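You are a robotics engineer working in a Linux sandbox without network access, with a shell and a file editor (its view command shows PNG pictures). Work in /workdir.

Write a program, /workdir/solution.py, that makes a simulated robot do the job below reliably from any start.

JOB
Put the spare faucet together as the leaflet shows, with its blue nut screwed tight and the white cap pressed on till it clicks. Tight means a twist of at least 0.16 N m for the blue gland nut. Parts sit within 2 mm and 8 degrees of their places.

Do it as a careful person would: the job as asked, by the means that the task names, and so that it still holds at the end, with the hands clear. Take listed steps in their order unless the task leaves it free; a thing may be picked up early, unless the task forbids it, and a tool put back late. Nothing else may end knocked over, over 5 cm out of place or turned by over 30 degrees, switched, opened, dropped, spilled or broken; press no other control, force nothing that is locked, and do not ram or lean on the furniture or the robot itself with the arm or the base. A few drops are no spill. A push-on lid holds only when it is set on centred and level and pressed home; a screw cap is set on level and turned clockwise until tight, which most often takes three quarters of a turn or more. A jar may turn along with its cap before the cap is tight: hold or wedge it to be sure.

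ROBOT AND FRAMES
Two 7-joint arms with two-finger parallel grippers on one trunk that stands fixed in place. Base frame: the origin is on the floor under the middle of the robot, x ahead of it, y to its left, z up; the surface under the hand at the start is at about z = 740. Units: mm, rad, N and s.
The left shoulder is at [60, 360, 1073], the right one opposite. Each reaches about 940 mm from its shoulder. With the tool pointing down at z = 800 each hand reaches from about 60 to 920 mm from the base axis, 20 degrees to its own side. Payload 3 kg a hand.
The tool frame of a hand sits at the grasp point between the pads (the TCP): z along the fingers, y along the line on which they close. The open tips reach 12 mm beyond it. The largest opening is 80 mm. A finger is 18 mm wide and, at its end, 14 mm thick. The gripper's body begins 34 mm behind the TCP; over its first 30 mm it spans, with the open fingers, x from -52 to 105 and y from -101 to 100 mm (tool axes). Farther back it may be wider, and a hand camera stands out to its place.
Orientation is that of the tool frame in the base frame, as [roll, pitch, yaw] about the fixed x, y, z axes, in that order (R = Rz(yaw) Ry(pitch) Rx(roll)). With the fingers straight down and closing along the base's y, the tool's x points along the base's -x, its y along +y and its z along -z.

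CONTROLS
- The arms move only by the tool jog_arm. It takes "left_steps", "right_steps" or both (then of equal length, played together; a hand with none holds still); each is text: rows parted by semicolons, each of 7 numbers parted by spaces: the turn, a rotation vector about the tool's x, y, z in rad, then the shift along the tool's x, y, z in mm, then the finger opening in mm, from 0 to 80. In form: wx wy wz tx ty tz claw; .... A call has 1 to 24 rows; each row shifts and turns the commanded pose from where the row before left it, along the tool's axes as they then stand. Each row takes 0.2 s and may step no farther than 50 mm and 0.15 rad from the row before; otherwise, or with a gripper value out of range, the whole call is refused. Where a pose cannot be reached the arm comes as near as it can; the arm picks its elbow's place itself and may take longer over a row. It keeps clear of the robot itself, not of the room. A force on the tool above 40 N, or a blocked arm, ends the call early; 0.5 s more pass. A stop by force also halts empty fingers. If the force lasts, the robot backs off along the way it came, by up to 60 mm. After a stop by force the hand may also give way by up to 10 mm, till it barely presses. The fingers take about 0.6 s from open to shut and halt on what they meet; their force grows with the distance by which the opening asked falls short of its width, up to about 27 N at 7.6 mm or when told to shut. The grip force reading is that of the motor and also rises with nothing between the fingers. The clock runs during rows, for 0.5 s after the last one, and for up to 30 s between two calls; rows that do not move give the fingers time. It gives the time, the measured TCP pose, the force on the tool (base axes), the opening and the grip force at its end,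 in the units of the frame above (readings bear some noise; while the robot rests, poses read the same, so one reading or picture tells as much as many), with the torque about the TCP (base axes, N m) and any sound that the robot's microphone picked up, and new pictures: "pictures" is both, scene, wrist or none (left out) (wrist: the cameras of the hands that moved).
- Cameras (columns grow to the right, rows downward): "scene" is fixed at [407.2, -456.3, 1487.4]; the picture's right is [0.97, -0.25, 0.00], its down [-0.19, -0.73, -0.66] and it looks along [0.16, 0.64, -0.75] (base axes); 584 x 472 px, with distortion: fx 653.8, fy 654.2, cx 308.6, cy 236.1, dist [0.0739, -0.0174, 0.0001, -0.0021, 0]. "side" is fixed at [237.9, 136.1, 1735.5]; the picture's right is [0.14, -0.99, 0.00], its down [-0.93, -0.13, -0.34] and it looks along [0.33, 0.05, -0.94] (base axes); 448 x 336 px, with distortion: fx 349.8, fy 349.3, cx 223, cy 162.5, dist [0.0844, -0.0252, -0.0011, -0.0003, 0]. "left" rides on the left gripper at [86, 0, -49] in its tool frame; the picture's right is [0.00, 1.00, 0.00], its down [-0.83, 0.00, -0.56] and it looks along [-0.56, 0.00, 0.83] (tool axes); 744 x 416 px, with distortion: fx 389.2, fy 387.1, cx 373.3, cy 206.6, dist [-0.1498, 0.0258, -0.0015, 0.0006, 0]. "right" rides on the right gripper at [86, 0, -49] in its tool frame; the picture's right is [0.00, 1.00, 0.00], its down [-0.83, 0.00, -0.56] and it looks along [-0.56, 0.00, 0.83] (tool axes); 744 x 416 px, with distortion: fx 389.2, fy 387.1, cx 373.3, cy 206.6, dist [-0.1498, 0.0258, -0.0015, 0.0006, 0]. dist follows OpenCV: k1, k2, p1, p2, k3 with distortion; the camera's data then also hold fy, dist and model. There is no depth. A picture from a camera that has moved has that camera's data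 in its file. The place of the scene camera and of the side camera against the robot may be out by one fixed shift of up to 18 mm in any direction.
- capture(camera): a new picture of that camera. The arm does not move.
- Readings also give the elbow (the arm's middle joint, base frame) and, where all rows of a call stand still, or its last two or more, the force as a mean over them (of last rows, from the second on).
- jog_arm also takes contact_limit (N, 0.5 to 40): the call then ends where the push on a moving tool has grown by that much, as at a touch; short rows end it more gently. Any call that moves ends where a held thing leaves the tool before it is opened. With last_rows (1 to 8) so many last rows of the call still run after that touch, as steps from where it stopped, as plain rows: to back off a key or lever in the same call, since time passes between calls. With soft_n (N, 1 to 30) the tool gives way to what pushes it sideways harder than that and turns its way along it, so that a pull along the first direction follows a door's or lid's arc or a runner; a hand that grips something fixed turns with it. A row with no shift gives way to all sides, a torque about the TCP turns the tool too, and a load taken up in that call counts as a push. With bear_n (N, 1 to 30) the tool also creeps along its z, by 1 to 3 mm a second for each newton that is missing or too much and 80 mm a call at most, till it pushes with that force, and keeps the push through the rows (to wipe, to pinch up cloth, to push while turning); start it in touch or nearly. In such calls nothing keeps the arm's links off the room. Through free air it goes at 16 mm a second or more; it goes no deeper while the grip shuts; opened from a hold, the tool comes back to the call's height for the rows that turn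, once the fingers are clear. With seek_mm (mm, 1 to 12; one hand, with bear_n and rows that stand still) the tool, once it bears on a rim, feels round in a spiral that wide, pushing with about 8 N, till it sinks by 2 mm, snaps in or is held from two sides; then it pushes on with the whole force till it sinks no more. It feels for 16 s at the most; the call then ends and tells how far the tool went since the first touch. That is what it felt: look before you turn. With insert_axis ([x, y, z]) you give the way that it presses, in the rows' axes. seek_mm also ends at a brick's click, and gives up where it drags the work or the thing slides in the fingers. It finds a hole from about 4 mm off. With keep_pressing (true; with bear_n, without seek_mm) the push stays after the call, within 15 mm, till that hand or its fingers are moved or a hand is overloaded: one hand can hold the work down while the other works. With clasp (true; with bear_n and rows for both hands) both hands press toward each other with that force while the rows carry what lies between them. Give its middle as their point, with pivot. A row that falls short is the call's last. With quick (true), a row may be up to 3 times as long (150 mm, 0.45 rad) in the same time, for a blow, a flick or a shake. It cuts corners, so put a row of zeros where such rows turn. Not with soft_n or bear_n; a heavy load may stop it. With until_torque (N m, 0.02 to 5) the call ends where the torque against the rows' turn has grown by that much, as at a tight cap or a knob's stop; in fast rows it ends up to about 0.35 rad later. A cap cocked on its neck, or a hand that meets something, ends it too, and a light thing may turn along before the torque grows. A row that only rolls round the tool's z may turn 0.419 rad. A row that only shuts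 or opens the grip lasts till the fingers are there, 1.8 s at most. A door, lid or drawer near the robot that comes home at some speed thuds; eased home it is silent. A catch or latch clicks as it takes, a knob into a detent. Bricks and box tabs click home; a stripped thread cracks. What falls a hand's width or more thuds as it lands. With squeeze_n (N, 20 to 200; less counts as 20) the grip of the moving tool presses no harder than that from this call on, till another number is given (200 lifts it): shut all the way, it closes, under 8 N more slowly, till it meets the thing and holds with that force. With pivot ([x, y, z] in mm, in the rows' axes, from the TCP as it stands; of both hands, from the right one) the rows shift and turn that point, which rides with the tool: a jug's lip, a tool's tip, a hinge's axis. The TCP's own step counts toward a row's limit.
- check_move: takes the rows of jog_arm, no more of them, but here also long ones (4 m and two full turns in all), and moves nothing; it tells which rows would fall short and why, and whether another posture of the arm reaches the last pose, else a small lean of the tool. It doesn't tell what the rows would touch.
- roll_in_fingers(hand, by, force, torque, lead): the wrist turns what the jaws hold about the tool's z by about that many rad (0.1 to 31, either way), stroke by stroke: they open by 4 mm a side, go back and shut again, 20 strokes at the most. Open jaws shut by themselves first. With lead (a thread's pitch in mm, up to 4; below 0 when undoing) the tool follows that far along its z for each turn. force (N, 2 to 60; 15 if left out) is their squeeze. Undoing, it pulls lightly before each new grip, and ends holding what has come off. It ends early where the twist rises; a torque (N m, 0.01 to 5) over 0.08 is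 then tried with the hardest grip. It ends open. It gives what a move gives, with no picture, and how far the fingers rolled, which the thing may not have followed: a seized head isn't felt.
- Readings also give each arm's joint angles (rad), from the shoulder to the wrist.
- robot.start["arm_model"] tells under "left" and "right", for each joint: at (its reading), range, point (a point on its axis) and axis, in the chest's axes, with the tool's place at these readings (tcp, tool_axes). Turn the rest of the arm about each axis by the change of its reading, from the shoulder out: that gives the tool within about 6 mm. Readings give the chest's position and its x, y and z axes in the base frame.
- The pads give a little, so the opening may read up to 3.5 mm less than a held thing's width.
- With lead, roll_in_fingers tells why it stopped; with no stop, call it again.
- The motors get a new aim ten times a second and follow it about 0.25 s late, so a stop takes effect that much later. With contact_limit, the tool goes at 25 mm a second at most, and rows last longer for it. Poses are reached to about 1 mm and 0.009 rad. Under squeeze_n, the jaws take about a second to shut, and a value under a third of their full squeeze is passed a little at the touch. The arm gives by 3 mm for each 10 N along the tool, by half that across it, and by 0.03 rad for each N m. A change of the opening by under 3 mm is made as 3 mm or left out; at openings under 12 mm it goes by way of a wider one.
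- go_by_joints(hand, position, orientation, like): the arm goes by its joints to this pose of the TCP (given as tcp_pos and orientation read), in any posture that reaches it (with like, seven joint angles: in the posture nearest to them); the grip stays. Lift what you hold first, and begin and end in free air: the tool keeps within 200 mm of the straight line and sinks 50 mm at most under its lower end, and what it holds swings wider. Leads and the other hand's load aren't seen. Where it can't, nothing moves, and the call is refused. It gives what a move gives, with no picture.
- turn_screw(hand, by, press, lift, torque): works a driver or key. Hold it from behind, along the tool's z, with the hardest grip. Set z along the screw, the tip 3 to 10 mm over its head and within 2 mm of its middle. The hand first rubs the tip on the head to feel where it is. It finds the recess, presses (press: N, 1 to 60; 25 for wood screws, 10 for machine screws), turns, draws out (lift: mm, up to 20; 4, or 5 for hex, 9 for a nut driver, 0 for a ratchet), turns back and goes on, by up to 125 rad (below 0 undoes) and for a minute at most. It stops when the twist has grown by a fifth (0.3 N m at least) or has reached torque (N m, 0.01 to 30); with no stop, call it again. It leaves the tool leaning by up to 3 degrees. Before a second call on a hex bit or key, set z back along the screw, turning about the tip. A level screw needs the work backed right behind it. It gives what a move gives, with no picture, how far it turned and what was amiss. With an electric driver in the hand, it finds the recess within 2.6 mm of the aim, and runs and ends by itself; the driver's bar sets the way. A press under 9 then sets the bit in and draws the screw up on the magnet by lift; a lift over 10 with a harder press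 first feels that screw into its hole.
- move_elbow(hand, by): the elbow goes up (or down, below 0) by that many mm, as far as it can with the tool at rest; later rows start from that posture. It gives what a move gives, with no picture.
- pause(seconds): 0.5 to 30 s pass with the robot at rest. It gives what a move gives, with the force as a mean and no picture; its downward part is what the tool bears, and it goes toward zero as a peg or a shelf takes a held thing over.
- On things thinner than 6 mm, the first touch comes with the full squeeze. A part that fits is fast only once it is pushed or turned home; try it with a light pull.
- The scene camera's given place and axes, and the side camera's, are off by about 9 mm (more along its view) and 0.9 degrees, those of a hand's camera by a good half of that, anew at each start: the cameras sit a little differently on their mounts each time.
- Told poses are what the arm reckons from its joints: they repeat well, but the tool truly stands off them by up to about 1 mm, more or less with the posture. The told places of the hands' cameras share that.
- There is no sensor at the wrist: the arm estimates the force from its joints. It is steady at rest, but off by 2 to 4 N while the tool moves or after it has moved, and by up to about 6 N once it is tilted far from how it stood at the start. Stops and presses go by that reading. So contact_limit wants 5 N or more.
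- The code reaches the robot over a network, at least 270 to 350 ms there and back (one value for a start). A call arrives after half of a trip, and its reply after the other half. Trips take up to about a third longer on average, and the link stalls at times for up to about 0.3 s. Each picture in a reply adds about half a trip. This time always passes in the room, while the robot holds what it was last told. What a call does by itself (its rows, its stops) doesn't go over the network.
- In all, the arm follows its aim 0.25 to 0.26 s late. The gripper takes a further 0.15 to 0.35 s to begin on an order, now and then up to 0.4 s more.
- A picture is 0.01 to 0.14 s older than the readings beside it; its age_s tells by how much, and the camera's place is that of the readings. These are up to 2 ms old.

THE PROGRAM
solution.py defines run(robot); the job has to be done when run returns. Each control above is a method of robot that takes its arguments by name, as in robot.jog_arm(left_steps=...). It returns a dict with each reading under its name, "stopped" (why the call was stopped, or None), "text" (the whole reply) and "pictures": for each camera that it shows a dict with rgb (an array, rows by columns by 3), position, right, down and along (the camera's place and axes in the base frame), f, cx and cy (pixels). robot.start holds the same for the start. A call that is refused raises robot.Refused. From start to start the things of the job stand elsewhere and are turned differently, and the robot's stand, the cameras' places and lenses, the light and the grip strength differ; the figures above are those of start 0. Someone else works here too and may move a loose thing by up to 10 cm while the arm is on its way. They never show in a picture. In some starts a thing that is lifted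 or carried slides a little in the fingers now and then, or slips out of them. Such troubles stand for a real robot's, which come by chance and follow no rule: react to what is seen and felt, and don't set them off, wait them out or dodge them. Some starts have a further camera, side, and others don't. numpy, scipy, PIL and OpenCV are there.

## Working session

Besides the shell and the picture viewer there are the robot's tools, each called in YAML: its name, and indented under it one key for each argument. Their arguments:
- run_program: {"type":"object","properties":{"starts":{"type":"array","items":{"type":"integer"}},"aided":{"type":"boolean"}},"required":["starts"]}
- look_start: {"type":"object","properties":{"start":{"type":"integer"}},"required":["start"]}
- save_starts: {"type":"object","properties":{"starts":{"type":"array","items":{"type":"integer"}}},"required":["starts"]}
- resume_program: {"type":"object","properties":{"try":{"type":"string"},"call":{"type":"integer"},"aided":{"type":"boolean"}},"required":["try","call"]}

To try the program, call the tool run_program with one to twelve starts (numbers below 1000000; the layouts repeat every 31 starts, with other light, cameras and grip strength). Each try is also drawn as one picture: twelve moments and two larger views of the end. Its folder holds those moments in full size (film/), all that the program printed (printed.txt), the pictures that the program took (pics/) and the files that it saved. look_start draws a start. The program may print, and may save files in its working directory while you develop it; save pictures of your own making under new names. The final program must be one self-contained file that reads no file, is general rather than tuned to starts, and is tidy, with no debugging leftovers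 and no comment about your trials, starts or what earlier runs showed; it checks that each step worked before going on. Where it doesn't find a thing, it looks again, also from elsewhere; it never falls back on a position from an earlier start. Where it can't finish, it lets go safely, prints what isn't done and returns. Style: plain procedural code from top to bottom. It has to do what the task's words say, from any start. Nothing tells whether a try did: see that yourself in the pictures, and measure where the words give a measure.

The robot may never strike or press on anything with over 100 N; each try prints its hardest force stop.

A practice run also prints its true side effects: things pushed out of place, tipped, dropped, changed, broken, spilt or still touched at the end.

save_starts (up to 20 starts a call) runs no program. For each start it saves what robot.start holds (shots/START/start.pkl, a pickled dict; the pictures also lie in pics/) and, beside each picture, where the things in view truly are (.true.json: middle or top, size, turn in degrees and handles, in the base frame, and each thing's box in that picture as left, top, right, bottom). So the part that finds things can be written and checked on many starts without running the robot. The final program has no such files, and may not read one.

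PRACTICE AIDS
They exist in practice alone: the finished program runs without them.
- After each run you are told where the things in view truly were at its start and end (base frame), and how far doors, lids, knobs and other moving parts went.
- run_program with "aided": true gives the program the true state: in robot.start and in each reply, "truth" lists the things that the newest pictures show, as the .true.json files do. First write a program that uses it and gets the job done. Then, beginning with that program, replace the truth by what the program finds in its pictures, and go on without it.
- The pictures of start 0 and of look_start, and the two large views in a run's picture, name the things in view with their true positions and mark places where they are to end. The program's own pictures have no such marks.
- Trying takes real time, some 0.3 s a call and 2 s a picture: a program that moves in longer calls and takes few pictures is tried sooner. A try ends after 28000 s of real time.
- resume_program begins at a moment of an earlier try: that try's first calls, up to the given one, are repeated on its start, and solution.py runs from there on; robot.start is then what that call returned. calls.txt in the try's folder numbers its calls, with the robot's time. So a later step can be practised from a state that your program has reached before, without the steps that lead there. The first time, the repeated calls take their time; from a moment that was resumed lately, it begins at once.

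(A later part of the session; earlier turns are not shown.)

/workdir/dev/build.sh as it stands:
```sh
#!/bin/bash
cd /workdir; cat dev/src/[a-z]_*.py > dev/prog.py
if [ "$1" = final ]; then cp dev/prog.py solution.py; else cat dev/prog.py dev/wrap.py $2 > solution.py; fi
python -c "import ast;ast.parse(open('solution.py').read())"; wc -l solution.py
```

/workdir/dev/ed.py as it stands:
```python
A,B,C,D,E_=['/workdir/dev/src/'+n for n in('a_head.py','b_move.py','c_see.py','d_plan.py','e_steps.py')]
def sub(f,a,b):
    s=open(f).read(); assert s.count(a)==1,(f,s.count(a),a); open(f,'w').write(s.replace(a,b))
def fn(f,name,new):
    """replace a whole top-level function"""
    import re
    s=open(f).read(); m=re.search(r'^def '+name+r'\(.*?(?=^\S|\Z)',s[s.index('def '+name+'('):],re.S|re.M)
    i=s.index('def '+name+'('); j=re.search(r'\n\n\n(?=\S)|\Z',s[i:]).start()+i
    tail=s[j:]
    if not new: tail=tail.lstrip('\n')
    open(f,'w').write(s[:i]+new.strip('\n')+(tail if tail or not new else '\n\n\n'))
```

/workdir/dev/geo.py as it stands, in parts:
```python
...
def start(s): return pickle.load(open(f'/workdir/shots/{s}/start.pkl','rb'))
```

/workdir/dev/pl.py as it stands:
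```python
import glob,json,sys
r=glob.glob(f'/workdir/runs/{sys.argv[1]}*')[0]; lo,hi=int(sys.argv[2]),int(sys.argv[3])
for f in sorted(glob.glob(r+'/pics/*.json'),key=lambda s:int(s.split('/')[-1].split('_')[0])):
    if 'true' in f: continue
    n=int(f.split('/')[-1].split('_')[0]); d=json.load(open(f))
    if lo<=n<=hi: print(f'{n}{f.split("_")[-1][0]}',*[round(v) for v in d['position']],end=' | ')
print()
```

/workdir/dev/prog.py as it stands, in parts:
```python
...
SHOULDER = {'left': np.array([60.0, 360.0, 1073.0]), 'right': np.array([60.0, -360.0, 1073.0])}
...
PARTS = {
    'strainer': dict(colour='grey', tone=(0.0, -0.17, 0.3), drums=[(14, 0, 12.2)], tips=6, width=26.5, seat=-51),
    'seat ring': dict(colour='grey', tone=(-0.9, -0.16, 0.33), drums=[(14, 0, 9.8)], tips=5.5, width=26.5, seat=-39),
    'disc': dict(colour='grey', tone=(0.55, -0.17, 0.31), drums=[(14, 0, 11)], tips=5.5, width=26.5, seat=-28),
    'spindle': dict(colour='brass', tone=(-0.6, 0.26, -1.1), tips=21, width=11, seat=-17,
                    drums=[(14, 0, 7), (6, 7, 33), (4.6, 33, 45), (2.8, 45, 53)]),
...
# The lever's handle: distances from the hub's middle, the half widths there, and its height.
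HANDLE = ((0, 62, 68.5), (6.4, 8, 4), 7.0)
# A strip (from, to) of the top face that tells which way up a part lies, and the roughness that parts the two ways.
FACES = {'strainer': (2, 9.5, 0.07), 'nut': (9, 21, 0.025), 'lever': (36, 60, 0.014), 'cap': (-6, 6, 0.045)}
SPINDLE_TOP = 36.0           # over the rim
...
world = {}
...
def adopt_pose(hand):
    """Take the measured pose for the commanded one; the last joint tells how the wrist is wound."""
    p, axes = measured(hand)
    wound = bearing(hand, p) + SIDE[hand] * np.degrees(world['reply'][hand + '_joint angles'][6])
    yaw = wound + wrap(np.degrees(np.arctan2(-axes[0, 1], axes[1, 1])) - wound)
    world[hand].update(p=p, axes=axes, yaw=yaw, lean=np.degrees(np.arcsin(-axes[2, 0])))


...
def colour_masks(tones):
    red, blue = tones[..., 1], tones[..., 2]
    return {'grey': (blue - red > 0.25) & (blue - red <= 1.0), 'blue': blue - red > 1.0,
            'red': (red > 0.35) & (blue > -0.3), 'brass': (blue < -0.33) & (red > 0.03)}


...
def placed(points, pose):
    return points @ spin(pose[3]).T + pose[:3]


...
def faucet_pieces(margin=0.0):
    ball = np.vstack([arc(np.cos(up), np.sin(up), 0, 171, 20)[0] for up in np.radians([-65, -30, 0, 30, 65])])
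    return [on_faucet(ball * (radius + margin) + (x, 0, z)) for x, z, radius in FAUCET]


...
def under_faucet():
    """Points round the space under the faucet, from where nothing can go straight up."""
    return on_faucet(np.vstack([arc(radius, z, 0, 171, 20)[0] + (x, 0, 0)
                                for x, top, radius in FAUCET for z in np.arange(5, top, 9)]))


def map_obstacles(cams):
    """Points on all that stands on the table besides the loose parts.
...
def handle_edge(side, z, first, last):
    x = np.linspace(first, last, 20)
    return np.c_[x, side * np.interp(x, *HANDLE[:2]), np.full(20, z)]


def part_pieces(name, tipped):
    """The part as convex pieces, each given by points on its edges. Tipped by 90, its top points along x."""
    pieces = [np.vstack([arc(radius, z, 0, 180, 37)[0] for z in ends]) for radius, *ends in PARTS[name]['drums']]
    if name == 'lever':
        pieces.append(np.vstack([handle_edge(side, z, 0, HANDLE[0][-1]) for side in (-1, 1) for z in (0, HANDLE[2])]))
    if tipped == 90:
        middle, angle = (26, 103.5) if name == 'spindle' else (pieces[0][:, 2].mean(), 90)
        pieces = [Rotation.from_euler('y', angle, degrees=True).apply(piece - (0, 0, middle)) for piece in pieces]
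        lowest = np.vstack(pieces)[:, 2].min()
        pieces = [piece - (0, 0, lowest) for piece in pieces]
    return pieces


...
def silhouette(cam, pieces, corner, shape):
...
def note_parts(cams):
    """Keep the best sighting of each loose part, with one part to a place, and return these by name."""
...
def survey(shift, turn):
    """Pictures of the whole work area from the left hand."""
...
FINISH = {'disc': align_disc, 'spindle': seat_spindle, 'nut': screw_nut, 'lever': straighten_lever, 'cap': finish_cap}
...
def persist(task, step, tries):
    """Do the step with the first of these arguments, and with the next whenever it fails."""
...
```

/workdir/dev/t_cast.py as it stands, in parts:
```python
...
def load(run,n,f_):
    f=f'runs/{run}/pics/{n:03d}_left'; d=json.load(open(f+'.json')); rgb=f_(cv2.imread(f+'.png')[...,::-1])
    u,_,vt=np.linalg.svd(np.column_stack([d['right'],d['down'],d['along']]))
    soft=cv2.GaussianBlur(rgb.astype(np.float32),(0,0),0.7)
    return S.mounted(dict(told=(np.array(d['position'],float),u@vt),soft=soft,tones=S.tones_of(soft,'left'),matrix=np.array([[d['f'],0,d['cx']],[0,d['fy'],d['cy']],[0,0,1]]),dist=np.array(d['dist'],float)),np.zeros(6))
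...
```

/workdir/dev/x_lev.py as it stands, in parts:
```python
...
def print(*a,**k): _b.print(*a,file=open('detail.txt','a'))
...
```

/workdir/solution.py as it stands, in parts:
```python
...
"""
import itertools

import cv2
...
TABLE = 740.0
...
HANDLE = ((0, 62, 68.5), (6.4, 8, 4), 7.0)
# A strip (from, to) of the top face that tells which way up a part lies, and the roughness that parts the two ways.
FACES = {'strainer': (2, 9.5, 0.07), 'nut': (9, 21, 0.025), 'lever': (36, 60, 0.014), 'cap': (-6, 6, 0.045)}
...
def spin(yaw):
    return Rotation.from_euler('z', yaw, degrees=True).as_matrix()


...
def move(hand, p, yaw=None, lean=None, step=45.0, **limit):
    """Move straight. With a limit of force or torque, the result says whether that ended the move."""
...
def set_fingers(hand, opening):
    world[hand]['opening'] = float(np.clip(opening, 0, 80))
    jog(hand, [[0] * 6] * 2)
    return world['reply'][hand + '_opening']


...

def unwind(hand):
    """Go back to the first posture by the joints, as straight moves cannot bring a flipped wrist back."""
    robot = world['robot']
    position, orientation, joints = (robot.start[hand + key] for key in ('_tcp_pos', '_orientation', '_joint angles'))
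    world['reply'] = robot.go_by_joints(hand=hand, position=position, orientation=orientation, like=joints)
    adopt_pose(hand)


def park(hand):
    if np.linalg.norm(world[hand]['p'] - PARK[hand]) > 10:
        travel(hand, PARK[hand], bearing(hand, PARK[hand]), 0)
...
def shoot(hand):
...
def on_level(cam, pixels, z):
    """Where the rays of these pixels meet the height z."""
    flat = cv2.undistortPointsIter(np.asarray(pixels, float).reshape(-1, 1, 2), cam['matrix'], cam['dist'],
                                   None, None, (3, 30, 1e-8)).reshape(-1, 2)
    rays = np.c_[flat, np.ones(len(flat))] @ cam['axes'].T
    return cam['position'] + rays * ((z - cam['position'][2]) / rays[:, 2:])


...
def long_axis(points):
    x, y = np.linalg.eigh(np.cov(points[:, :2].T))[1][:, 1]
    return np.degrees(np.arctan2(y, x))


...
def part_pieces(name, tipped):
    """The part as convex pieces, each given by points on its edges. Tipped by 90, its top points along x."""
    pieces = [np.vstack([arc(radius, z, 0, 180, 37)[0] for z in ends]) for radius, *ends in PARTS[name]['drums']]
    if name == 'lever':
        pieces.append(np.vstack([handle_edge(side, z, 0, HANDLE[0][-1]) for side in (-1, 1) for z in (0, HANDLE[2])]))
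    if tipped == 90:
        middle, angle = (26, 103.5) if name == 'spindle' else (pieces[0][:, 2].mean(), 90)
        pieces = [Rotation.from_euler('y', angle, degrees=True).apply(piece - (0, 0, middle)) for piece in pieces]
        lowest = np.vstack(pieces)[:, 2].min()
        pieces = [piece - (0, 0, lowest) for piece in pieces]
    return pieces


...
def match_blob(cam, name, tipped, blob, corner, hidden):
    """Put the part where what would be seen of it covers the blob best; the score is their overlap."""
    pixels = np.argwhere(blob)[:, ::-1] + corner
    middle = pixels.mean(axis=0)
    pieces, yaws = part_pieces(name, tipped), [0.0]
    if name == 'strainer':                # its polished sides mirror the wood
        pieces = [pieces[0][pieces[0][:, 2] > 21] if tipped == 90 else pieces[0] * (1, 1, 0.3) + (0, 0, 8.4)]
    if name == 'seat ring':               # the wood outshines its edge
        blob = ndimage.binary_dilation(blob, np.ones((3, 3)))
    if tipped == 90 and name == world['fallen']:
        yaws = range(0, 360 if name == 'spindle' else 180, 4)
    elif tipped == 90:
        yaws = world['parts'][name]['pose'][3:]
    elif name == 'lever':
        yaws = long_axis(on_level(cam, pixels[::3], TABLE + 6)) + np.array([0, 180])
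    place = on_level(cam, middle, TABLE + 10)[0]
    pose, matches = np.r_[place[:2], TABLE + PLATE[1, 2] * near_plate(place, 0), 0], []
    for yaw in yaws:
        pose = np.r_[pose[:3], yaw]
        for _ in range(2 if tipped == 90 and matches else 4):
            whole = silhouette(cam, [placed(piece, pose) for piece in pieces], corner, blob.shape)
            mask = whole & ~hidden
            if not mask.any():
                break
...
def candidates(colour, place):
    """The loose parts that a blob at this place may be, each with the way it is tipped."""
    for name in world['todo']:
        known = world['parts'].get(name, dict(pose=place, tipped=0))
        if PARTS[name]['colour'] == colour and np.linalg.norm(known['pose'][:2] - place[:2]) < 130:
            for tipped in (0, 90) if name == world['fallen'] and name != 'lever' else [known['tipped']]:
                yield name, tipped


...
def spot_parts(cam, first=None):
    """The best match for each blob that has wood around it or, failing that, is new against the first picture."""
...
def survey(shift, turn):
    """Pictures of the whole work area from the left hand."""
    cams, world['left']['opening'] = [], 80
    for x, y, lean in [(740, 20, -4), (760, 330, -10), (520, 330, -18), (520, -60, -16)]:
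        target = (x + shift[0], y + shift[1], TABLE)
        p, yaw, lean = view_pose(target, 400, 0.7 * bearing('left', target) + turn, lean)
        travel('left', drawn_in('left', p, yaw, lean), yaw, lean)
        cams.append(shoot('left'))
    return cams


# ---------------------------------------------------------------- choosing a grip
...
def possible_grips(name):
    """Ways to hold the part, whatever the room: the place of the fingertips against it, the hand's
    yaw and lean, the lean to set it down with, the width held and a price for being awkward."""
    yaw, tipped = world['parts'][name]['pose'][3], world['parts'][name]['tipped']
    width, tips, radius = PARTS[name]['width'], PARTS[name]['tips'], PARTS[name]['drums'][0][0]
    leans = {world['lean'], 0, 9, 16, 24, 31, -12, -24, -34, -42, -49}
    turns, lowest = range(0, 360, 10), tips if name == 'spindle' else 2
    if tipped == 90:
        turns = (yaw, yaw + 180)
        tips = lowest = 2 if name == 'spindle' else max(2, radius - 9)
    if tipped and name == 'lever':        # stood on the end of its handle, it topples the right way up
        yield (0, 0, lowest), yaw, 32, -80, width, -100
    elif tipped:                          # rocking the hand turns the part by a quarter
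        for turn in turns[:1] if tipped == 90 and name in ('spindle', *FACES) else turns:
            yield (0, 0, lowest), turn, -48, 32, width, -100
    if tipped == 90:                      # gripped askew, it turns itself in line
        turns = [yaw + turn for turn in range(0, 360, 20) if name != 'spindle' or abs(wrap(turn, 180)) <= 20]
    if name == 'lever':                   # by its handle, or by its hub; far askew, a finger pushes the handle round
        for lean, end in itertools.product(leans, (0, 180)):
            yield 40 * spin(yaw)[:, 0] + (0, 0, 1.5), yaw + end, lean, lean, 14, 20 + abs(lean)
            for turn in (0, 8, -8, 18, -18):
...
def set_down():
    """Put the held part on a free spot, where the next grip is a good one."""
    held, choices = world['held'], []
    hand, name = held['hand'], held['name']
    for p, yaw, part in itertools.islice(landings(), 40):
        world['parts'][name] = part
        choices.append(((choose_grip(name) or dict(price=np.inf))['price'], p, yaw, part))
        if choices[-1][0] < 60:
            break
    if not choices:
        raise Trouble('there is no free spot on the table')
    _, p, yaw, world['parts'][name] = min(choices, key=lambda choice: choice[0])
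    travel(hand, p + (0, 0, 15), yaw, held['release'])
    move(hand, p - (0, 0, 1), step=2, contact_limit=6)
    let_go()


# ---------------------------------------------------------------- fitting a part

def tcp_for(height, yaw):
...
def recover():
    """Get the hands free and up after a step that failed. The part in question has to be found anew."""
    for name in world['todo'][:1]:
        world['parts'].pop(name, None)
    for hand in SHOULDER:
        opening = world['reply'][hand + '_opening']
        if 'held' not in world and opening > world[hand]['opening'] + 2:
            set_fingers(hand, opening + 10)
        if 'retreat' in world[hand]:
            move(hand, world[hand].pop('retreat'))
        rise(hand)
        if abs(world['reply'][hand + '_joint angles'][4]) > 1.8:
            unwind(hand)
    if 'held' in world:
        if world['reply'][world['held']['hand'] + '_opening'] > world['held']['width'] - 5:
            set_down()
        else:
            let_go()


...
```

View /workdir/dev/m.png

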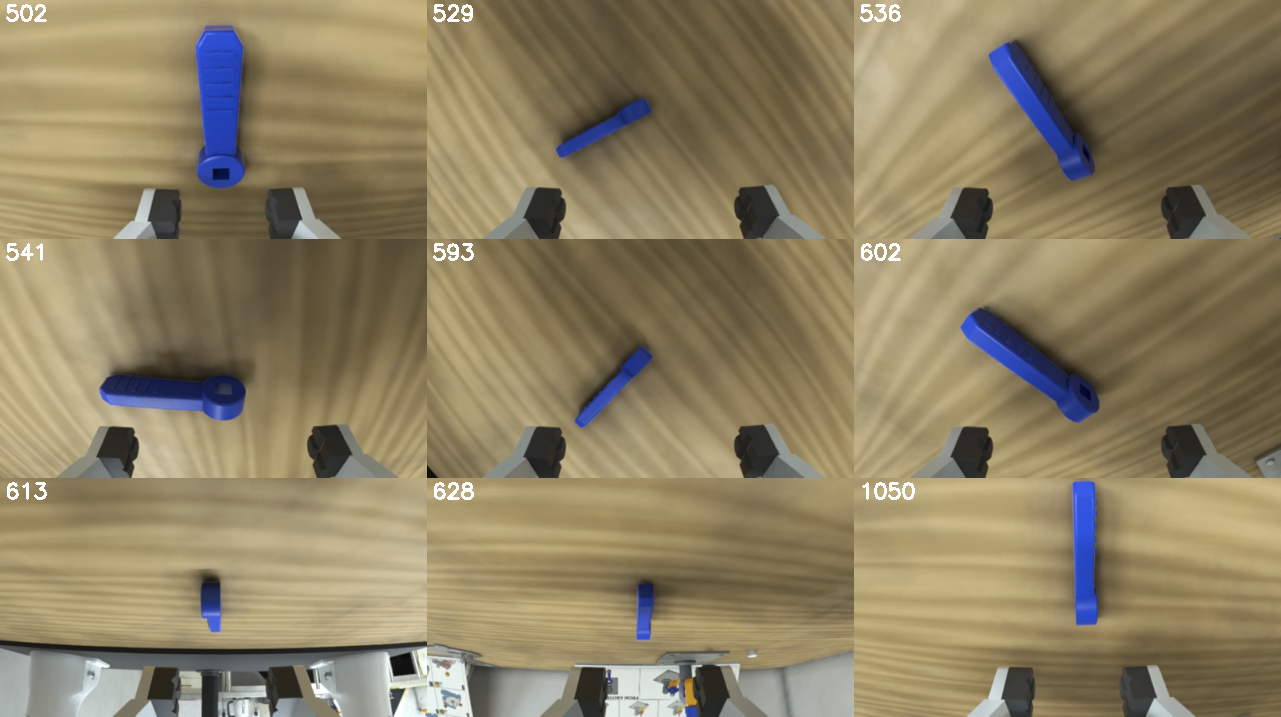

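```bash
cd /workdir && cat > dev/pc.py <<'E'
import sys,glob
run=glob.glob(f'/workdir/runs/{sys.argv[1]}*')[0]
pics=sorted(int(f.split('/')[-1].split('_')[0]) for f in glob.glob(run+'/pics/*.png')); pics=[p for p in pics if p]
caps=[int(l.split()[0]) for l in open(run+'/calls.txt') if 'capture' in l]
print(' '.join(f'{p}:{c}' for p,c in zip(pics,caps) if int(sys.argv[2])<=p<=int(sys.argv[3])))
E
python dev/pc.py 073_start7029 497 560; python dev/pc.py 073_start7029 990 1100; python dev/pl.py 073_start7029 1440 2400 | tail -c 500; cat dev/x_res.py; grep -n go_by runs/073_start7029/calls.txt
```

```text
497:445 502:450 513:461 515:463 519:466 526:473 529:476 536:483 541:488 549:495 554:500 559:505
997:931 1010:944 1016:950 1021:955 1028:961 1035:968 1044:977 1050:983 1054:987 1057:990 1062:995 1070:1003 1075:1008 1084:1016 1090:1022 1094:1026 1099:1031
412 6 1122 | 2134l 549 88 1086 | 2139l 594 339 1106 | 2144l 406 339 1125 | 2152l 412 6 1121 | 2158l 549 89 1086 | 2163l 594 339 1106 | 2169l 406 339 1126 | 2180l 413 7 1120 | 2187l 549 89 1086 | 2192l 594 339 1106 | 2197l 407 340 1125 | 2205l 412 6 1122 | 2214l 549 89 1086 | 2219l 594 339 1106 | 2227l 407 339 1126 | 2235l 412 6 1121 | 2242l 549 88 1086 | 2247l 595 339 1106 | 2252l 407 339 1126 | 2260l 412 6 1121 | 2267l 548 88 1086 | 2272l 594 339 1106 | 2277l 407 339 1126 | 2285l 412 6 1121 | 

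def _run(robot):
    world.clear()
    world.update(robot=robot, reply=robot.start, parts={}, todo=list(PARTS), failed=[], fixed=np.zeros((0, 3)), brought=None, fallen=None, screwed=0.0, heard='')
    for hand in SHOULDER:
        world[hand] = dict(opening=80.0, mount=np.zeros(6)); adopt_pose(hand)
    world['todo']=list(PARTS)[list(PARTS).index(_FROM):]
    persist('prep',prepare, SURVEYS); world['brought']=_FROM; world['parts'].pop(_FROM,None)
    for name in world['todo'][:_COUNT]:
        persist(f'fitting the {name}', fit, [[name]] * 8)
        if name in FINISH: persist(f'finishing the {name}', FINISH[name], [[]] * 3)
        world['todo'].remove(name)
```

```bash
cd /workdir && python dev/pc.py 073_start7029 1300 2400 | tr ' ' '\n' | awk -F: '{printf "%s ", $1}' | cut -c1-900; echo; python dev/pl.py 073_start7029 1300 1520; grep -n "move_elbow" runs/073_start7029/calls.txt | wc -l; tail -32 runs/073_start7029/calls.txt | tr '\n' ';'
```

```text
1300 1305 1313 1318 1327 1333 1340 1343 1346 1353 1357 1365 1371 1377 1382 1386 1394 1398 1408 1414 1417 1420 1424 1432 1439 1448 1454 1458 1462 1466 1472 1477 1486 1492 1497 1501 1505 1511 1515 1523 1529 1535 1540 1544 1552 1559 1569 1576 1581 1586 1591 1598 1605 1614 1620 1623 1626 1632 1638 1661 1667 1673 1688 1701 1705 1710 1718 1726 1730 1734 1739 1743 1746 1752 1760 1780 1784 1788 1793 1798 1803 1810 1818 1837 1841 1845 1852 1858 1861 1864 1872 1892 1900 1904 1911 1915 1918 1923 1929 1946 1951 1961 1974 1993 1998 2004 2012 2019 2023 2028 2039 2045 2050 2056 2066 2075 2081 2087 2097 2106 2113 2118 2127 2134 2139 2144 2152 2158 2163 2169 2180 2187 2192 2197 2205 2214 2219 2227 2235 2242 2247 2252 2260 2267 2272 2277 2285 

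1300l 594 339 1105 | 1305l 406 339 1126 | 1313l 411 6 1122 | 1318l 454 -3 920 | 1327l 382 61 840 | 1333l 365 -7 859 | 1340l 548 90 1087 | 1343l 594 339 1105 | 1346l 407 340 1126 | 1353l 411 7 1122 | 1357l 454 -2 922 | 1365l 383 61 840 | 1371l 365 -7 859 | 1377l 548 90 1087 | 1382l 595 339 1106 | 1386l 406 339 1126 | 1394l 412 6 1121 | 1398l 454 -3 921 | 1408l 383 62 840 | 1414l 366 -7 860 | 1417l 549 89 1086 | 1420l 594 339 1106 | 1424l 406 339 1125 | 1432l 411 6 1121 | 1439l 455 -3 922 | 1448l 383 61 840 | 1454l 365 -6 860 | 1458l 549 88 1087 | 1462l 594 340 1106 | 1466l 407 340 1125 | 1472l 412 6 1121 | 1477l 453 -4 922 | 1486l 383 61 840 | 1492l 365 -7 860 | 1497l 549 89 1087 | 1501l 594 338 1106 | 1505l 407 339 1125 | 1511l 412 7 1121 | 1515l 455 -3 922 | 
234
2184 3511.7 s jog_arm;2185 3512.0 s capture;2186 3513.5 s move_elbow;2187 3516.3 s jog_arm;2188 3517.8 s move_elbow;2189 3518.9 s jog_arm;2190 3519.2 s capture;2191 3520.8 s move_elbow;2192 3522.5 s jog_arm;2193 3524.2 s jog_arm;2194 3525.7 s move_elbow;2195 3526.2 s capture;2196 3528.1 s jog_arm;2197 3529.2 s move_elbow;2198 3530.8 s jog_arm;2199 3532.5 s jog_arm;2200 3534.2 s jog_arm;2201 3535.3 s move_elbow;2202 3536.4 s jog_arm;2203 3536.8 s capture;2204 3538.7 s move_elbow;2205 3541.3 s jog_arm;2206 3542.6 s move_elbow;2207 3546.0 s jog_arm;2208 3547.8 s move_elbow;2209 3550.8 s jog_arm;2210 3552.4 s move_elbow;2211 3553.9 s jog_arm;2212 3555.1 s move_elbow;2213 3556.1 s jog_arm;2214 3557.2 s jog_arm;2215 3558.2 s jog_arm;
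```

```bash
cd /workdir && python dev/pc.py 073_start7029 1660 1765; cat > /tmp/x.py <<'E'


def _run(robot):
    world.clear()
    world.update(robot=robot, reply=robot.start, parts={}, todo=list(PARTS), failed=[], fixed=np.zeros((0, 3)), brought=None, fallen=None, screwed=0.0, heard='')
    for hand in SHOULDER:
        world[hand] = dict(opening=80.0, mount=np.zeros(6)); adopt_pose(hand)
    r=world['reply']; print(r['left_joint angles'], r['left_elbow'], r['left_tcp_pos'], world['left']['yaw'], world['left']['lean'], r.get('stopped'))
    print([j['range'] for j in robot.start['arm_model']['left']['joints']] if 'arm_model' in robot.start else list(robot.start))
E
dev/build.sh dev /tmp/x.py
```

```text
1661:1585 1667:1591 1673:1597 1688:1612 1701:1625 1705:1629 1710:1634 1718:1642 1726:1649 1730:1653 1734:1657 1739:1662 1743:1666 1746:1669 1752:1675 1760:1683
1534 solution.py
```

resume_program:
  try: "073_start7029"
  call: 2200

```text
start 7029: the program crashed; ended at 3534 s after 0 calls; force stops 0; side effects: none; picture: runs/074_start7029/film.png
truly, at the start (base frame, mm): steel strainer cup middle [855.0, 359.0, 746.0], turned 125.0 degrees; black seat ring middle [737.0, 320.0, 745.0], turned 20.0 degrees; white valve disc middle [556.0, 288.0, 745.0], turned 62.0 degrees; brass spindle middle [535.0, -17.0, 766.0], turned 83.0 degrees; red packing ring middle [488.0, 352.0, 745.0], turned 74.0 degrees; blue faucet lever middle [633.0, -229.0, 746.0], turned 164.0 degrees; blue gland nut middle [483.0, 202.0, 748.0], turned 54.0 degrees; white lever cap middle [644.0, 227.0, 746.0], turned 74.0 degrees
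truly, at the end (base frame, mm): steel strainer cup middle [670.0, 121.0, 800.0], turned 162.0 degrees; black seat ring middle [670.0, 120.0, 811.0], turned 19.0 degrees; white valve disc middle [670.0, 121.0, 822.0], turned 93.0 degrees; brass spindle middle [670.0, 120.0, 854.0], turned 90.0 degrees; red packing ring middle [670.0, 120.0, 841.0], turned 74.0 degrees; blue faucet lever middle [422.0, 0.0, 750.0], turned 180.0 degrees; blue gland nut middle [670.0, 120.0, 844.0], turned 79.0 degrees; white lever cap middle [644.0, 227.0, 746.0], turned 74.0 degrees; fan wheel middle [570.0, -410.0, 761.0], turned -90.0 degrees
[2.845, -0.571, -1.894, 1.752, -0.419, 1.489, 0.553] [267.0, 341.1, 1325.0] [471.5, -27.7, 1047.5] -29.55822386578852 -16.386592940741547 None
END None elbow None q7 None cpu 0 pics 0 todo ['strainer', 'seat ring', 'disc', 'spindle', 'packing ring', 'nut', 'lever', 'cap']
Traceback (most recent call last):
  File "solution.py", line 1524, in run
    try: _run(_Spy(robot))
         ~~~~^^^^^^^^^^^^^
  File "solution.py", line 1534, in _run
    print([j['range'] for j in robot.start['arm_model']['left']['joints']] if 'arm_model' in robot.start else list(robot.start))
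                               ~~~~~~~~~~~~~~~~~~~~~~~~~~~~~~~~^^^^^^^^^^
KeyError: 'joints'
```

```bash
cd /workdir && python - <<'E'
import glob,pickle,numpy as np
Q=[];T=[]
for f in glob.glob('runs/0[4-7]*/p*.pkl'):
    try: d=pickle.load(open(f,'rb'))
    except Exception: continue
    for h in('left','right'):
        Q.append(d['reply'][h+'_joint angles']); T.append((f.split('/')[1],h,f.split('/')[2]))
Q=np.array(Q); print(len(Q)); print(np.round(np.percentile(Q,[0,0.1,1,50,99,99.9,100],axis=0),2))
import collections
for j in(0,2,4):
    print(j,collections.Counter(T[i][:2] for i in np.flatnonzero(np.abs(Q[:,j])>1.5)).most_common(8))
d=pickle.load(open('shots/8000/start.pkl','rb')); print(str(d['arm_model']['left'])[:300]); print(d['left_joint angles'],d['right_joint angles'])
V=np.array([[pickle.load(open(f,'rb'))[h+'_joint angles'] for h in('left','right')] for f in glob.glob('shots/*/start.pkl')]); print(V.min(0),V.max(0))
E
cat > /tmp/x.py <<'E'


def _run(robot):
    world.clear()
    world.update(robot=robot, reply=robot.start, parts={}, todo=list(PARTS), failed=[], fixed=np.zeros((0, 3)), brought=None, fallen=None, screwed=0.0, heard='')
    for hand in SHOULDER:
        world[hand] = dict(opening=80.0, mount=np.zeros(6)); adopt_pose(hand)
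    r=robot.go_by_joints(hand='left',position=[513.5, 381.5, 1024.8],orientation=[-3.141, 0.0, 3.142],like=[-0.044, -0.222, -0.003, 2.445, -0.002, 0.918, -0.047])
    print(r['left_joint angles'], r['left_elbow'], r['left_tcp_pos'], r.get('stopped'), r['text'][:300])
E
dev/build.sh dev /tmp/x.py
```

```text
12672
[[-1.62 -0.66 -0.98  0.74 -2.53 -0.28 -3.17]
 [-0.72 -0.66 -0.72  0.78 -1.7  -0.19 -3.1 ]
 [-0.44 -0.65 -0.47  0.88 -0.89  0.2  -2.14]
 [-0.02  0.03 -0.12  2.29 -0.12  1.08  0.11]
 [ 0.98  1.16  0.43  2.69  0.39  1.42  1.65]
 [ 1.46  1.31  0.6   2.69  1.41  1.65  2.02]
 [ 1.78  1.38  1.96  2.78  1.76  2.03  2.08]]
0 [(('059_start347', 'left'), 4), (('059_start343', 'right'), 2), (('056_start335', 'left'), 2), (('052_start329', 'right'), 1), (('052_start329', 'left'), 1), (('059_start340', 'left'), 1)]
2 [(('056_start335', 'left'), 2)]
4 [(('056_start335', 'left'), 7), (('057_start333', 'left'), 3), (('043_start258', 'left'), 3), (('042_start251', 'right'), 3), (('049_start320', 'left'), 3), (('043_start259', 'left'), 3), (('049_start319', 'left'), 3), (('058_start339', 'left'), 2)]
{'at': [-0.06301, -0.29426, -0.00279, 2.34415, -0.0007, 1.0917, -0.06458], 'range': [[-2.86234, 2.86234], [-1.72788, 1.72788], [-2.86234, 2.86234], [0.10472, 3.03687], [-2.86234, 2.86234], [-0.57596, 3.12414], [-3.64774, 2.07694]], 'point': [[60.0, 360.0, 0.0], [60.0, 360.0, 0.0], [-31.5, 354.2, 302
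[-0.063, -0.295, -0.003, 2.344, 0.0, 1.093, -0.065] [0.552, 0.065, 0.075, 2.07, -0.007, 1.007, 0.628]
[[-0.424 -0.845 -0.049  1.937 -0.037  0.918 -0.408]
 [ 0.14  -0.297  0.065  1.414 -0.045  0.944  0.223]] [[0.216 0.101 0.143 2.843 0.066 1.311 0.314]
 [0.846 0.517 0.171 2.386 0.051 1.311 0.953]]
1534 solution.py
```

resume_program:
  try: "073_start7029"
  call: 2200

```text
start 7029: the program ran to its end; ended at 3540 s after 1 calls; force stops 0; side effects: none; picture: runs/075_start7029/film.png
truly, at the start (base frame, mm): steel strainer cup middle [855.0, 359.0, 746.0], turned 125.0 degrees; black seat ring middle [737.0, 320.0, 745.0], turned 20.0 degrees; white valve disc middle [556.0, 288.0, 745.0], turned 62.0 degrees; brass spindle middle [535.0, -17.0, 766.0], turned 83.0 degrees; red packing ring middle [488.0, 352.0, 745.0], turned 74.0 degrees; blue faucet lever middle [633.0, -229.0, 746.0], turned 164.0 degrees; blue gland nut middle [483.0, 202.0, 748.0], turned 54.0 degrees; white lever cap middle [644.0, 227.0, 746.0], turned 74.0 degrees
truly, at the end (base frame, mm): brass spindle middle [670.0, 120.0, 854.0], turned 90.0 degrees; blue faucet lever middle [422.0, 0.0, 750.0], turned 180.0 degrees; blue gland nut middle [670.0, 120.0, 844.0], turned 79.0 degrees; white lever cap middle [644.0, 227.0, 746.0], turned 74.0 degrees; fan wheel middle [570.0, -410.0, 761.0], turned -90.0 degrees
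[-0.026, -0.222, -0.023, 2.443, -0.003, 0.922, -0.051] [71.2, 362.0, 1399.0] [513.5, 382.1, 1024.7] None clock: 3539.8
left_tcp_pos: [513.5, 382.1, 1024.7]
left_orientation: [-3.138, -0.002, 3.138]
left_contact_force: [-2.1, 0.3, 1.3]
left_wrist_torque: [0.13, -0.13, -0.01]
left_opening: 79.4
left_gripper_force: 0.1
left_joint angles: [-0.026, -0.222, -0.023, 2.443, -0.003, 0.922, -0.051]
left_elbow: [
END None elbow (362, 3539.8) q7 0 cpu 0 pics 0 todo ['strainer', 'seat ring', 'disc', 'spindle', 'packing ring', 'nut', 'lever', 'cap']
```

```bash
cd /workdir && python - <<'E'
import sys; sys.path.insert(0,'dev')
from ed import *
sub(A,"import itertools\n","import contextlib\nimport itertools\n")
fn(B,'unwind','''
def unwind(hand):
    """Go back to the first posture by the joints if the shoulder or the wrist has flipped; straight moves cannot."""
    robot = world['robot']
    position, orientation, joints = (robot.start[hand + key] for key in ('_tcp_pos', '_orientation', '_joint angles'))
    if np.abs(world['reply'][hand + '_joint angles'][:5:2]).max() > 1.8:
        with contextlib.suppress(robot.Refused):
            world['reply'] = robot.go_by_joints(hand=hand, position=position, orientation=orientation, like=joints)
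            adopt_pose(hand)
''')
sub(E_,"""        if abs(world['reply'][hand + '_joint angles'][4]) > 1.8:
            unwind(hand)
""","""        unwind(hand)
""")
sub(C,"""        cams.append(shoot('left'))
    return cams
""","""        cams.append(shoot('left'))
    unwind('left')
    return cams
""")
sub(C,'''each given by points on its edges. Tipped by 90, its top points along x."""''','''each given by points on its edges. Tipped by 90, it lies along x."""''')
sub(C,"""        middle, angle = (26, 103.5) if name == 'spindle' else (pieces[0][:, 2].mean(), 90)
        pieces = [Rotation.from_euler('y', angle, degrees=True).apply(piece - (0, 0, middle)) for piece in pieces]
""","""        middle, angles = LYING.get(name, ((0, 0, pieces[0][:, 2].mean()), (0, 90)))
        pieces = [Rotation.from_euler('xy', angles, degrees=True).apply(piece - middle) for piece in pieces]
""")
sub(A,"""# A strip (from, to)""","""# The middle of a long part, and its turns about x and y when it lies on its side or on its edge.
LYING = {'spindle': ((0, 0, 26), (0, 103.5)), 'lever': ((28.5, 0, 4), (90, 3))}
# A strip (from, to)""")
sub(C,"""    if tipped == 90 and name == world['fallen']:
        yaws = range(0, 360 if name == 'spindle' else 180, 4)
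    elif tipped == 90:
        yaws = world['parts'][name]['pose'][3:]
    elif name == 'lever':
        yaws = long_axis(on_level(cam, pixels[::3], TABLE + 6)) + np.array([0, 180])
""","""    if name == 'lever':
        yaws = long_axis(on_level(cam, pixels[::3], TABLE + 6)) + np.array([0, 180])
    elif tipped == 90 and name == world['fallen']:
        yaws = range(0, 360 if name == 'spindle' else 180, 4)
    elif tipped == 90:
        yaws = world['parts'][name]['pose'][3:]
""")
sub(C,"if name == world['fallen'] and name != 'lever' else [known['tipped']]:","if name == world['fallen'] else [known['tipped']]:")
sub(D,"""    turns, lowest = range(0, 360, 10), tips if name == 'spindle' else 2
    if tipped == 90:
""","""    turns, lowest = range(0, 360, 10), tips if name == 'spindle' else 2
    if tipped == 90 and name == 'lever':  # on its edge, by the flats of its handle
        for lean, end, turn in itertools.product(leans, (0, 180), (0, 20, -20)):
            yield (0, 0, 5), yaw + end + turn, lean, lean, HANDLE[2], abs(lean) + abs(turn)
        return
    if tipped == 90:
""")
import re
for f in (D,E_):
    if "    move(hand, p - (0, 0, 1), step=2, contact_limit=6)\n" in open(f).read():
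        sub(f,"""    move(hand, p - (0, 0, 1), step=2, contact_limit=6)
""","""    move(hand, p - (0, 0, 1), step=2, contact_limit=6)
    if name == 'lever' and held['tipped'] == 90:      # one finger pushes it over
        set_fingers(hand, 30)
        move(hand, p + (0, 0, 8))
        move(hand, p + spin(yaw) @ (0, 28, 8))
""")
E
dev/build.sh final; diff solution.py dev/final_v6.py | grep -c '^[<>]'
cat > /tmp/q.py <<'E'
import sys; sys.path.insert(0,'/workdir/dev'); from t_tone import *
r=one('073_start7029'); print(r['mount'].tolist(),r['bore'])
S.world.update(spout=180,parts={},todo=['lever','cap'],fallen='lever')
for n in (497,502,513,519,526,529,536,541,549,593,602,613,628,1050):
    c=load('073_start7029',n); out=[]
    for t in(0,90):
        S.candidates=lambda colour,place:[('lever',t)]*(colour=='blue')
        out+=[(t,round(m['score'],2),np.round(m['pose'][[0,1,3]]).tolist()) for m in S.spot_parts(c) if m['score']>0.4]
    print(n,out)
E
python /tmp/q.py
```

```text
1483 solution.py
37
[-3.7963364018337824, 1.8494401905452158, 0.9986934034942463, 0.007382645359549778, -0.0026507366671765197, 0.005520338342822089] [670.02204724 120.11972257 845.        ]
497 [(0, np.float64(0.88), [449.0, -0.0, -179.0]), (90, np.float64(0.54), [427.0, 0.0, 1.0])]
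502 [(0, np.float64(0.85), [449.0, -0.0, -179.0]), (90, np.float64(0.57), [427.0, 0.0, 1.0])]
513 []
519 [(0, np.float64(0.84), [539.0, -57.0, 163.0]), (90, np.float64(0.82), [510.0, -43.0, 163.0])]
526 [(0, np.float64(0.6), [538.0, -48.0, 167.0]), (90, np.float64(0.82), [508.0, -41.0, 167.0])]
529 [(0, np.float64(0.67), [538.0, -47.0, 168.0]), (90, np.float64(0.73), [509.0, -42.0, 168.0])]
536 []
541 [(0, np.float64(0.86), [537.0, -56.0, 164.0]), (90, np.float64(0.88), [512.0, -43.0, 164.0])]
549 [(0, np.float64(0.87), [542.0, -43.0, 170.0]), (90, np.float64(0.81), [511.0, -41.0, 170.0])]
593 [(0, np.float64(0.67), [444.0, 1.0, -176.0]), (90, np.float64(0.74), [415.0, -1.0, -176.0])]
602 [(0, np.float64(0.87), [448.0, -6.0, -179.0]), (90, np.float64(0.92), [417.0, -2.0, -179.0])]
613 [(0, np.float64(0.63), [379.0, -2.0, 3.0]), (90, np.float64(0.87), [410.0, -3.0, -177.0])]
628 [(0, np.float64(0.57), [459.0, 4.0, -175.0]), (90, np.float64(0.75), [413.0, -1.0, -175.0])]
1050 [(0, np.float64(0.63), [396.0, -2.0, 4.0]), (90, np.float64(0.73), [413.0, -1.0, -176.0])]
```

```bash
cd /workdir && cat > /tmp/q.py <<'E'
import sys; sys.path.insert(0,'/workdir/dev'); from t_tone import *
r=one('073_start7029'); S.world.update(spout=180,parts={},todo=['lever','cap'],fallen='lever'); ims=[]
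for n in (529,593,1050,613):
    c=load('073_start7029',n); S.candidates=lambda colour,place:[('lever',90)]*(colour=='blue')
    m=max(S.spot_parts(c),key=lambda m:m['score']); im=np.ascontiguousarray(c['soft'][...,::-1].astype(np.uint8))
    sil=S.silhouette(c,[S.placed(p,m['pose']) for p in S.part_pieces('lever',90)],(0,0),im.shape[:2]); bl=S.colour_masks(c['tones'])['blue']
    ctr=np.argwhere(sil).mean(0).astype(int); h=130 if n==1050 else 90; box=(slice(max(0,ctr[0]-h),max(0,ctr[0]-h)+2*h),slice(ctr[1]-h,ctr[1]+h))
    o=cv2.resize(im[box],(320,320),interpolation=cv2.INTER_CUBIC)
    for k,col in((sil,(0,255,255)),(bl,(0,0,255))):
        cs,_=cv2.findContours(cv2.resize(k[box].astype(np.uint8),(320,320),interpolation=cv2.INTER_NEAREST),0,1); cv2.drawContours(o,cs,-1,col,1)
    ims.append(o)
cv2.imwrite('dev/m.png',np.hstack(ims))
E
python /tmp/q.py; ls runs/0[3-7]*/p*_lever_inspect.pkl | wc -l; sed -n 1,12p dev/t_bore.py
```

```text
104
import glob,pickle,sys,numpy as np
exec(open('dev/prog.py').read())
def load(f):
    d=pickle.load(open(f,'rb')); p=dict(d['pic']); p['rgb']=cv2.imdecode(p['rgb'],1)
    class R:
        def capture(s,camera): return {'pictures':{camera:p}}
    world.update(d['world']); world['robot']=R(); world[d['hand']]=d['arm']
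    return shoot(d['hand']),d
KEY={'strainer':'strainer','seat ring':'seat ring','disc':'valve disc'}
if __name__=='__main__':
    out=[]
    for f in sorted(glob.glob('runs/0[3-6]*/p*_look_at_faucet.pkl')):
```

View /workdir/dev/m.png

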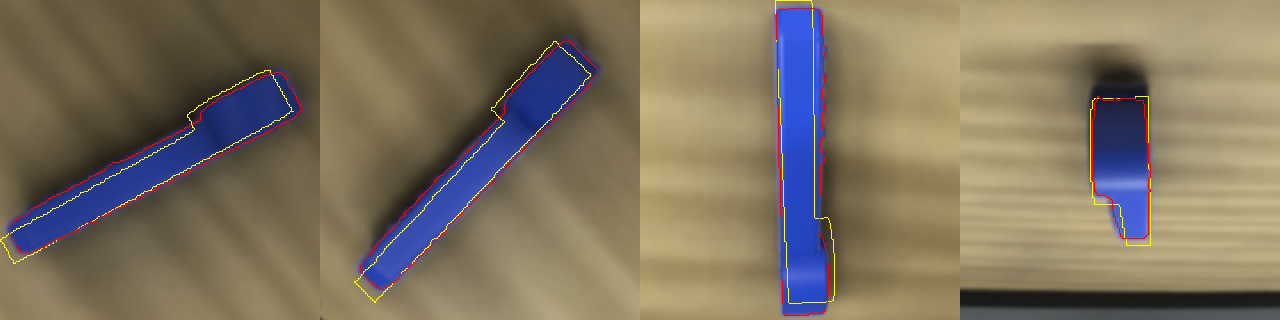

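```bash
cd /workdir && python - <<'E'
import sys; sys.path.insert(0,'dev')
from ed import *
sub(C,"""        pieces.append(np.vstack([handle_edge(side, z, 0, HANDLE[0][-1]) for side in (-1, 1) for z in (0, HANDLE[2])]))
""","""        ends = (0, HANDLE[2] + RIBS * (tipped == 90))
        pieces.append(np.vstack([handle_edge(side, z, 0, HANDLE[0][-1]) for side in (-1, 1) for z in ends]))
""")
sub(A,"""HANDLE = ((0, 62, 68.5), (6.4, 8, 4), 7.0)
""","""HANDLE = ((0, 62, 68.5), (6.4, 8, 4), 7.0)
RIBS = 2.0                   # what they add to that height
""")
sub(A,"((28.5, 0, 4), (90, 3))","((28.5, 0, 4.5), (90, 3))")
sub(D,"lean, lean, HANDLE[2], abs(lean) + abs(turn)","lean, lean, HANDLE[2] + 1, abs(lean) + abs(turn)")
E
dev/build.sh final; cat > /tmp/q.py <<'E'
import sys; sys.path.insert(0,'/workdir/dev'); from t_tone import *
r=one('073_start7029')
S.world.update(spout=180,parts={},todo=['lever','cap'],fallen='lever')
def both(S,c):
    out=[]
    for t in(0,90):
        S.candidates=lambda colour,place:[('lever',t)]*(colour=='blue')
        m=max(S.spot_parts(c),key=lambda m:m['score'],default=None); out.append((round(float(m['score']),2),np.round(m['pose'][[0,1,3]]).astype(int).tolist()) if m else (0,))
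    return out
for n in (519,526,529,541,549,593,602,613,628,1050): print(n,both(S,load('073_start7029',n)))
res=[]
for f in sorted(glob.glob('runs/0[3-7]*/p*_lever_inspect.pkl')):
    d=pickle.load(open(f,'rb')); p=dict(d['pic']); p['rgb']=cv2.imdecode(p['rgb'],1)
    if d['arm']['lean']>-25: continue
    class R:
        def capture(s,camera): return {'pictures':{camera:p}}
    S.world.update(d['world']); S.world['robot']=R(); S.world[d['hand']]=d['arm']; S.world['fallen']='lever'
    o=both(S,S.shoot(d['hand'])); res.append((round(o[0][0]-o[1][0],2),o[0][0],o[1][0],f[5:18]))
res.sort(); print(len(res),res[:6],res[len(res)//2])
E
python /tmp/q.py
```

```text
1485 solution.py
519 [(0.84, [539, -57, 163]), (0.79, [511, -43, 163])]
526 [(0.6, [538, -48, 167]), (0.87, [510, -42, 167])]
529 [(0.67, [538, -47, 168]), (0.89, [511, -42, 168])]
541 [(0.86, [537, -56, 164]), (0.84, [513, -43, 164])]
549 [(0.87, [542, -43, 170]), (0.86, [512, -42, 170])]
593 [(0.67, [444, 1, -176]), (0.9, [417, -1, -176])]
602 [(0.87, [448, -6, -179]), (0.92, [418, -2, -179])]
613 [(0.63, [379, -2, 3]), (0.87, [412, -2, -177])]
628 [(0.57, [459, 4, -175]), (0.86, [417, -1, -175])]
1050 [(0.63, [396, -2, 4]), (0.89, [417, -1, -176])]
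47 [(-0.25, 0.67, 0.92, '052_start329/'), (-0.25, 0.67, 0.92, '052_start329/'), (-0.24, 0.67, 0.91, '052_start329/'), (-0.23, 0.67, 0.9, '052_start329/'), (-0.22, 0.68, 0.9, '052_start329/'), (-0.21, 0.68, 0.89, '052_start329/')] (0.33, 0.96, 0.63, '049_start319/')
```

```bash
cd /workdir && cat >> /tmp/q.py <<'E'
print([ (a,d) for a,b,c,d in res if a<0.25])
for f in sorted(glob.glob('runs/052_start329/p*_lever_inspect.pkl'))[:12]:
    d=pickle.load(open(f,'rb')); print(f[18:],[(t['centre'],t['tilt']) for t in d['truth'] or [] if 'faucet lever' in t['name']])
E
python /tmp/q.py | tail -14; tail -8 runs/052_start329/printed.txt | cut -c1-150
cat > dev/x_edge.py <<'E'


def _run(robot):
    world.clear()
    world.update(robot=robot, reply=robot.start, parts={}, todo=['lever','cap'], failed=[], fixed=np.zeros((0, 3)), brought=None, fallen=None, screwed=0.0, heard='')
    for hand in SHOULDER:
        world[hand] = dict(opening=80.0, mount=np.zeros(6)); adopt_pose(hand)
    world['left'].update(calibrated=True,mount=np.array([-3.7963364018337824, 1.8494401905452158, 0.9986934034942463, 0.007382645359549778, -0.0026507366671765197, 0.005520338342822089]))
    world.update(bore=np.array([670.02,120.12,845.]),spout=180.,lean=0)
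    world['faucet'], world['under'] = np.vstack(faucet_pieces()), under_faucet()
    cams=survey((0,0),0); world['first']=cams; note_parts(cams); map_obstacles(cams); world['parts'].pop('lever',None)
    for name in ['lever','cap']:
        persist(f'fitting the {name}', fit, [[name]] * 4)
        if name in FINISH: persist(f'finishing the {name}', FINISH[name], [[]] * 3)
        world['todo'].remove(name)
E
dev/build.sh dev dev/x_edge.py
```

```text
47 [(-0.25, 0.67, 0.92, '052_start329/'), (-0.25, 0.67, 0.92, '052_start329/'), (-0.24, 0.67, 0.91, '052_start329/'), (-0.23, 0.67, 0.9, '052_start329/'), (-0.22, 0.68, 0.9, '052_start329/'), (-0.21, 0.68, 0.89, '052_start329/')] (0.33, 0.96, 0.63, '049_start319/')
[(-0.25, '052_start329/'), (-0.25, '052_start329/'), (-0.24, '052_start329/'), (-0.23, '052_start329/'), (-0.22, '052_start329/'), (-0.21, '052_start329/')]
p057_lever_inspect.pkl [([428.0, 137.0, 750.0], 90)]
p058_lever_inspect.pkl [([428.0, 137.0, 750.0], 90)]
p071_lever_inspect.pkl [([428.0, 137.0, 750.0], 90)]
p072_lever_inspect.pkl [([428.0, 137.0, 750.0], 90)]
p073_lever_inspect.pkl [([428.0, 137.0, 750.0], 90)]
p074_lever_inspect.pkl [([428.0, 137.0, 750.0], 90)]
p075_lever_inspect.pkl [([428.0, 137.0, 750.0], 90)]
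p076_lever_inspect.pkl [([428.0, 137.0, 750.0], 90)]
p088_lever_inspect.pkl [([490.0, -11.0, 750.0], 90)]
p089_lever_inspect.pkl [([490.0, -11.0, 750.0], 90)]
p096_lever_inspect.pkl [([484.0, -1.0, 750.0], 90)]
p097_lever_inspect.pkl [([484.0, -1.0, 750.0], 90)]
seat ring h32 p20 -> [0, -1, -4] t47 y172.0
disc h76 p25 -> [4, -1, 7] t46 y-99.0
spindle h45 p39 -> [0, -1, 10] t1 y81.0
packing ring h60 p43 -> [0, -1, -4] t0 y111.0
nut h65 p47 -> [0, -1, 5] t0 y47.0
lever h62 p51 -> [-242, -34, -95] t90 y18.0
cap h61 p138 -> [0, -1, 36] t0 y96.0
[]
1555 solution.py
```

resume_program:
  try: "073_start7029"
  call: 460

```text
start 7029: the program ran to its end; ended at 1034 s after 170 calls; force stops 0; side effects: none; picture: runs/076_start7029/film.png
truly, at the start (base frame, mm): steel strainer cup middle [855.0, 359.0, 746.0], turned 125.0 degrees; black seat ring middle [737.0, 320.0, 745.0], turned 20.0 degrees; white valve disc middle [556.0, 288.0, 745.0], turned 62.0 degrees; brass spindle middle [535.0, -17.0, 766.0], turned 83.0 degrees; red packing ring middle [488.0, 352.0, 745.0], turned 74.0 degrees; blue faucet lever middle [633.0, -229.0, 746.0], turned 164.0 degrees; blue gland nut middle [483.0, 202.0, 748.0], turned 54.0 degrees; white lever cap middle [644.0, 227.0, 746.0], turned 74.0 degrees
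truly, at the end (base frame, mm): steel strainer cup middle [670.0, 121.0, 800.0], turned 162.0 degrees; black seat ring middle [670.0, 120.0, 811.0], turned 19.0 degrees; white valve disc middle [670.0, 121.0, 822.0], turned 93.0 degrees; red packing ring middle [670.0, 120.0, 841.0], turned 74.0 degrees; blue faucet lever middle [642.0, 120.0, 867.0], turned 180.0 degrees; blue gland nut middle [670.0, 120.0, 844.0], turned 79.0 degrees; white lever cap middle [670.0, 120.0, 880.0], turned 134.0 degrees; faucet leaflet middle [905.0, 80.0, 873.0], turned -89.0 degrees; fan wheel middle [570.0, -410.0, 761.0], turned -90.0 degrees
  plan lever l -13 0 relay 0 w8.0 511 -42 167 90
  plan lever l -12 0 relay 0 w8.0 511 -42 168 90
  plan lever l -217 32 relay -80 w22 470 -15 143 180
   ~heard snap 1023.9
END 5 elbow (365, 795.6) q7 2.979 cpu 9 pics 25 todo []
```

```bash
cd /workdir && python - <<'E'
import glob,cv2,pickle,numpy as np
fs=sorted(glob.glob('runs/076_start7029/p*.pkl')); print([f.split('/')[-1][:-4] for f in fs][8:])
g=lambda f:cv2.imdecode(pickle.load(open(f,'rb'))['pic']['rgb'],1)[...,::-1]
ins=[f for f in fs if 'inspect' in f]
ims=[cv2.resize(g(f),(420,235)) for f in (ins[0],ins[1])]+[cv2.resize(g(fs[-1])[0:280,122:622],(420,235))]
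cv2.imwrite('dev/m.png',np.hstack(ims))
E
dev/build.sh final; cp solution.py dev/final_v7.py; md5sum solution.py; awk 'length>120' solution.py | wc -l
```

```text
['p009_lever_inspect', 'p010_lever_approach', 'p011_lever_approach', 'p012_lever_inspect', 'p013_lever_inspect', 'p014_lever_approach', 'p015_lever_approach', 'p016_lever_inspect', 'p017_lever_inspect', 'p018_lever_approach', 'p019_lever_approach', 'p020_lever_look_at_faucet', 'p021_lever_look_at_faucet', 'p022_cap_approach', 'p023_cap_approach', 'p024_cap_look_at_faucet', 'p025_cap_look_at_faucet']
1485 solution.py
fe9a03ac9fab4a3d0b7ea622eb68c3a0  solution.py
0
```

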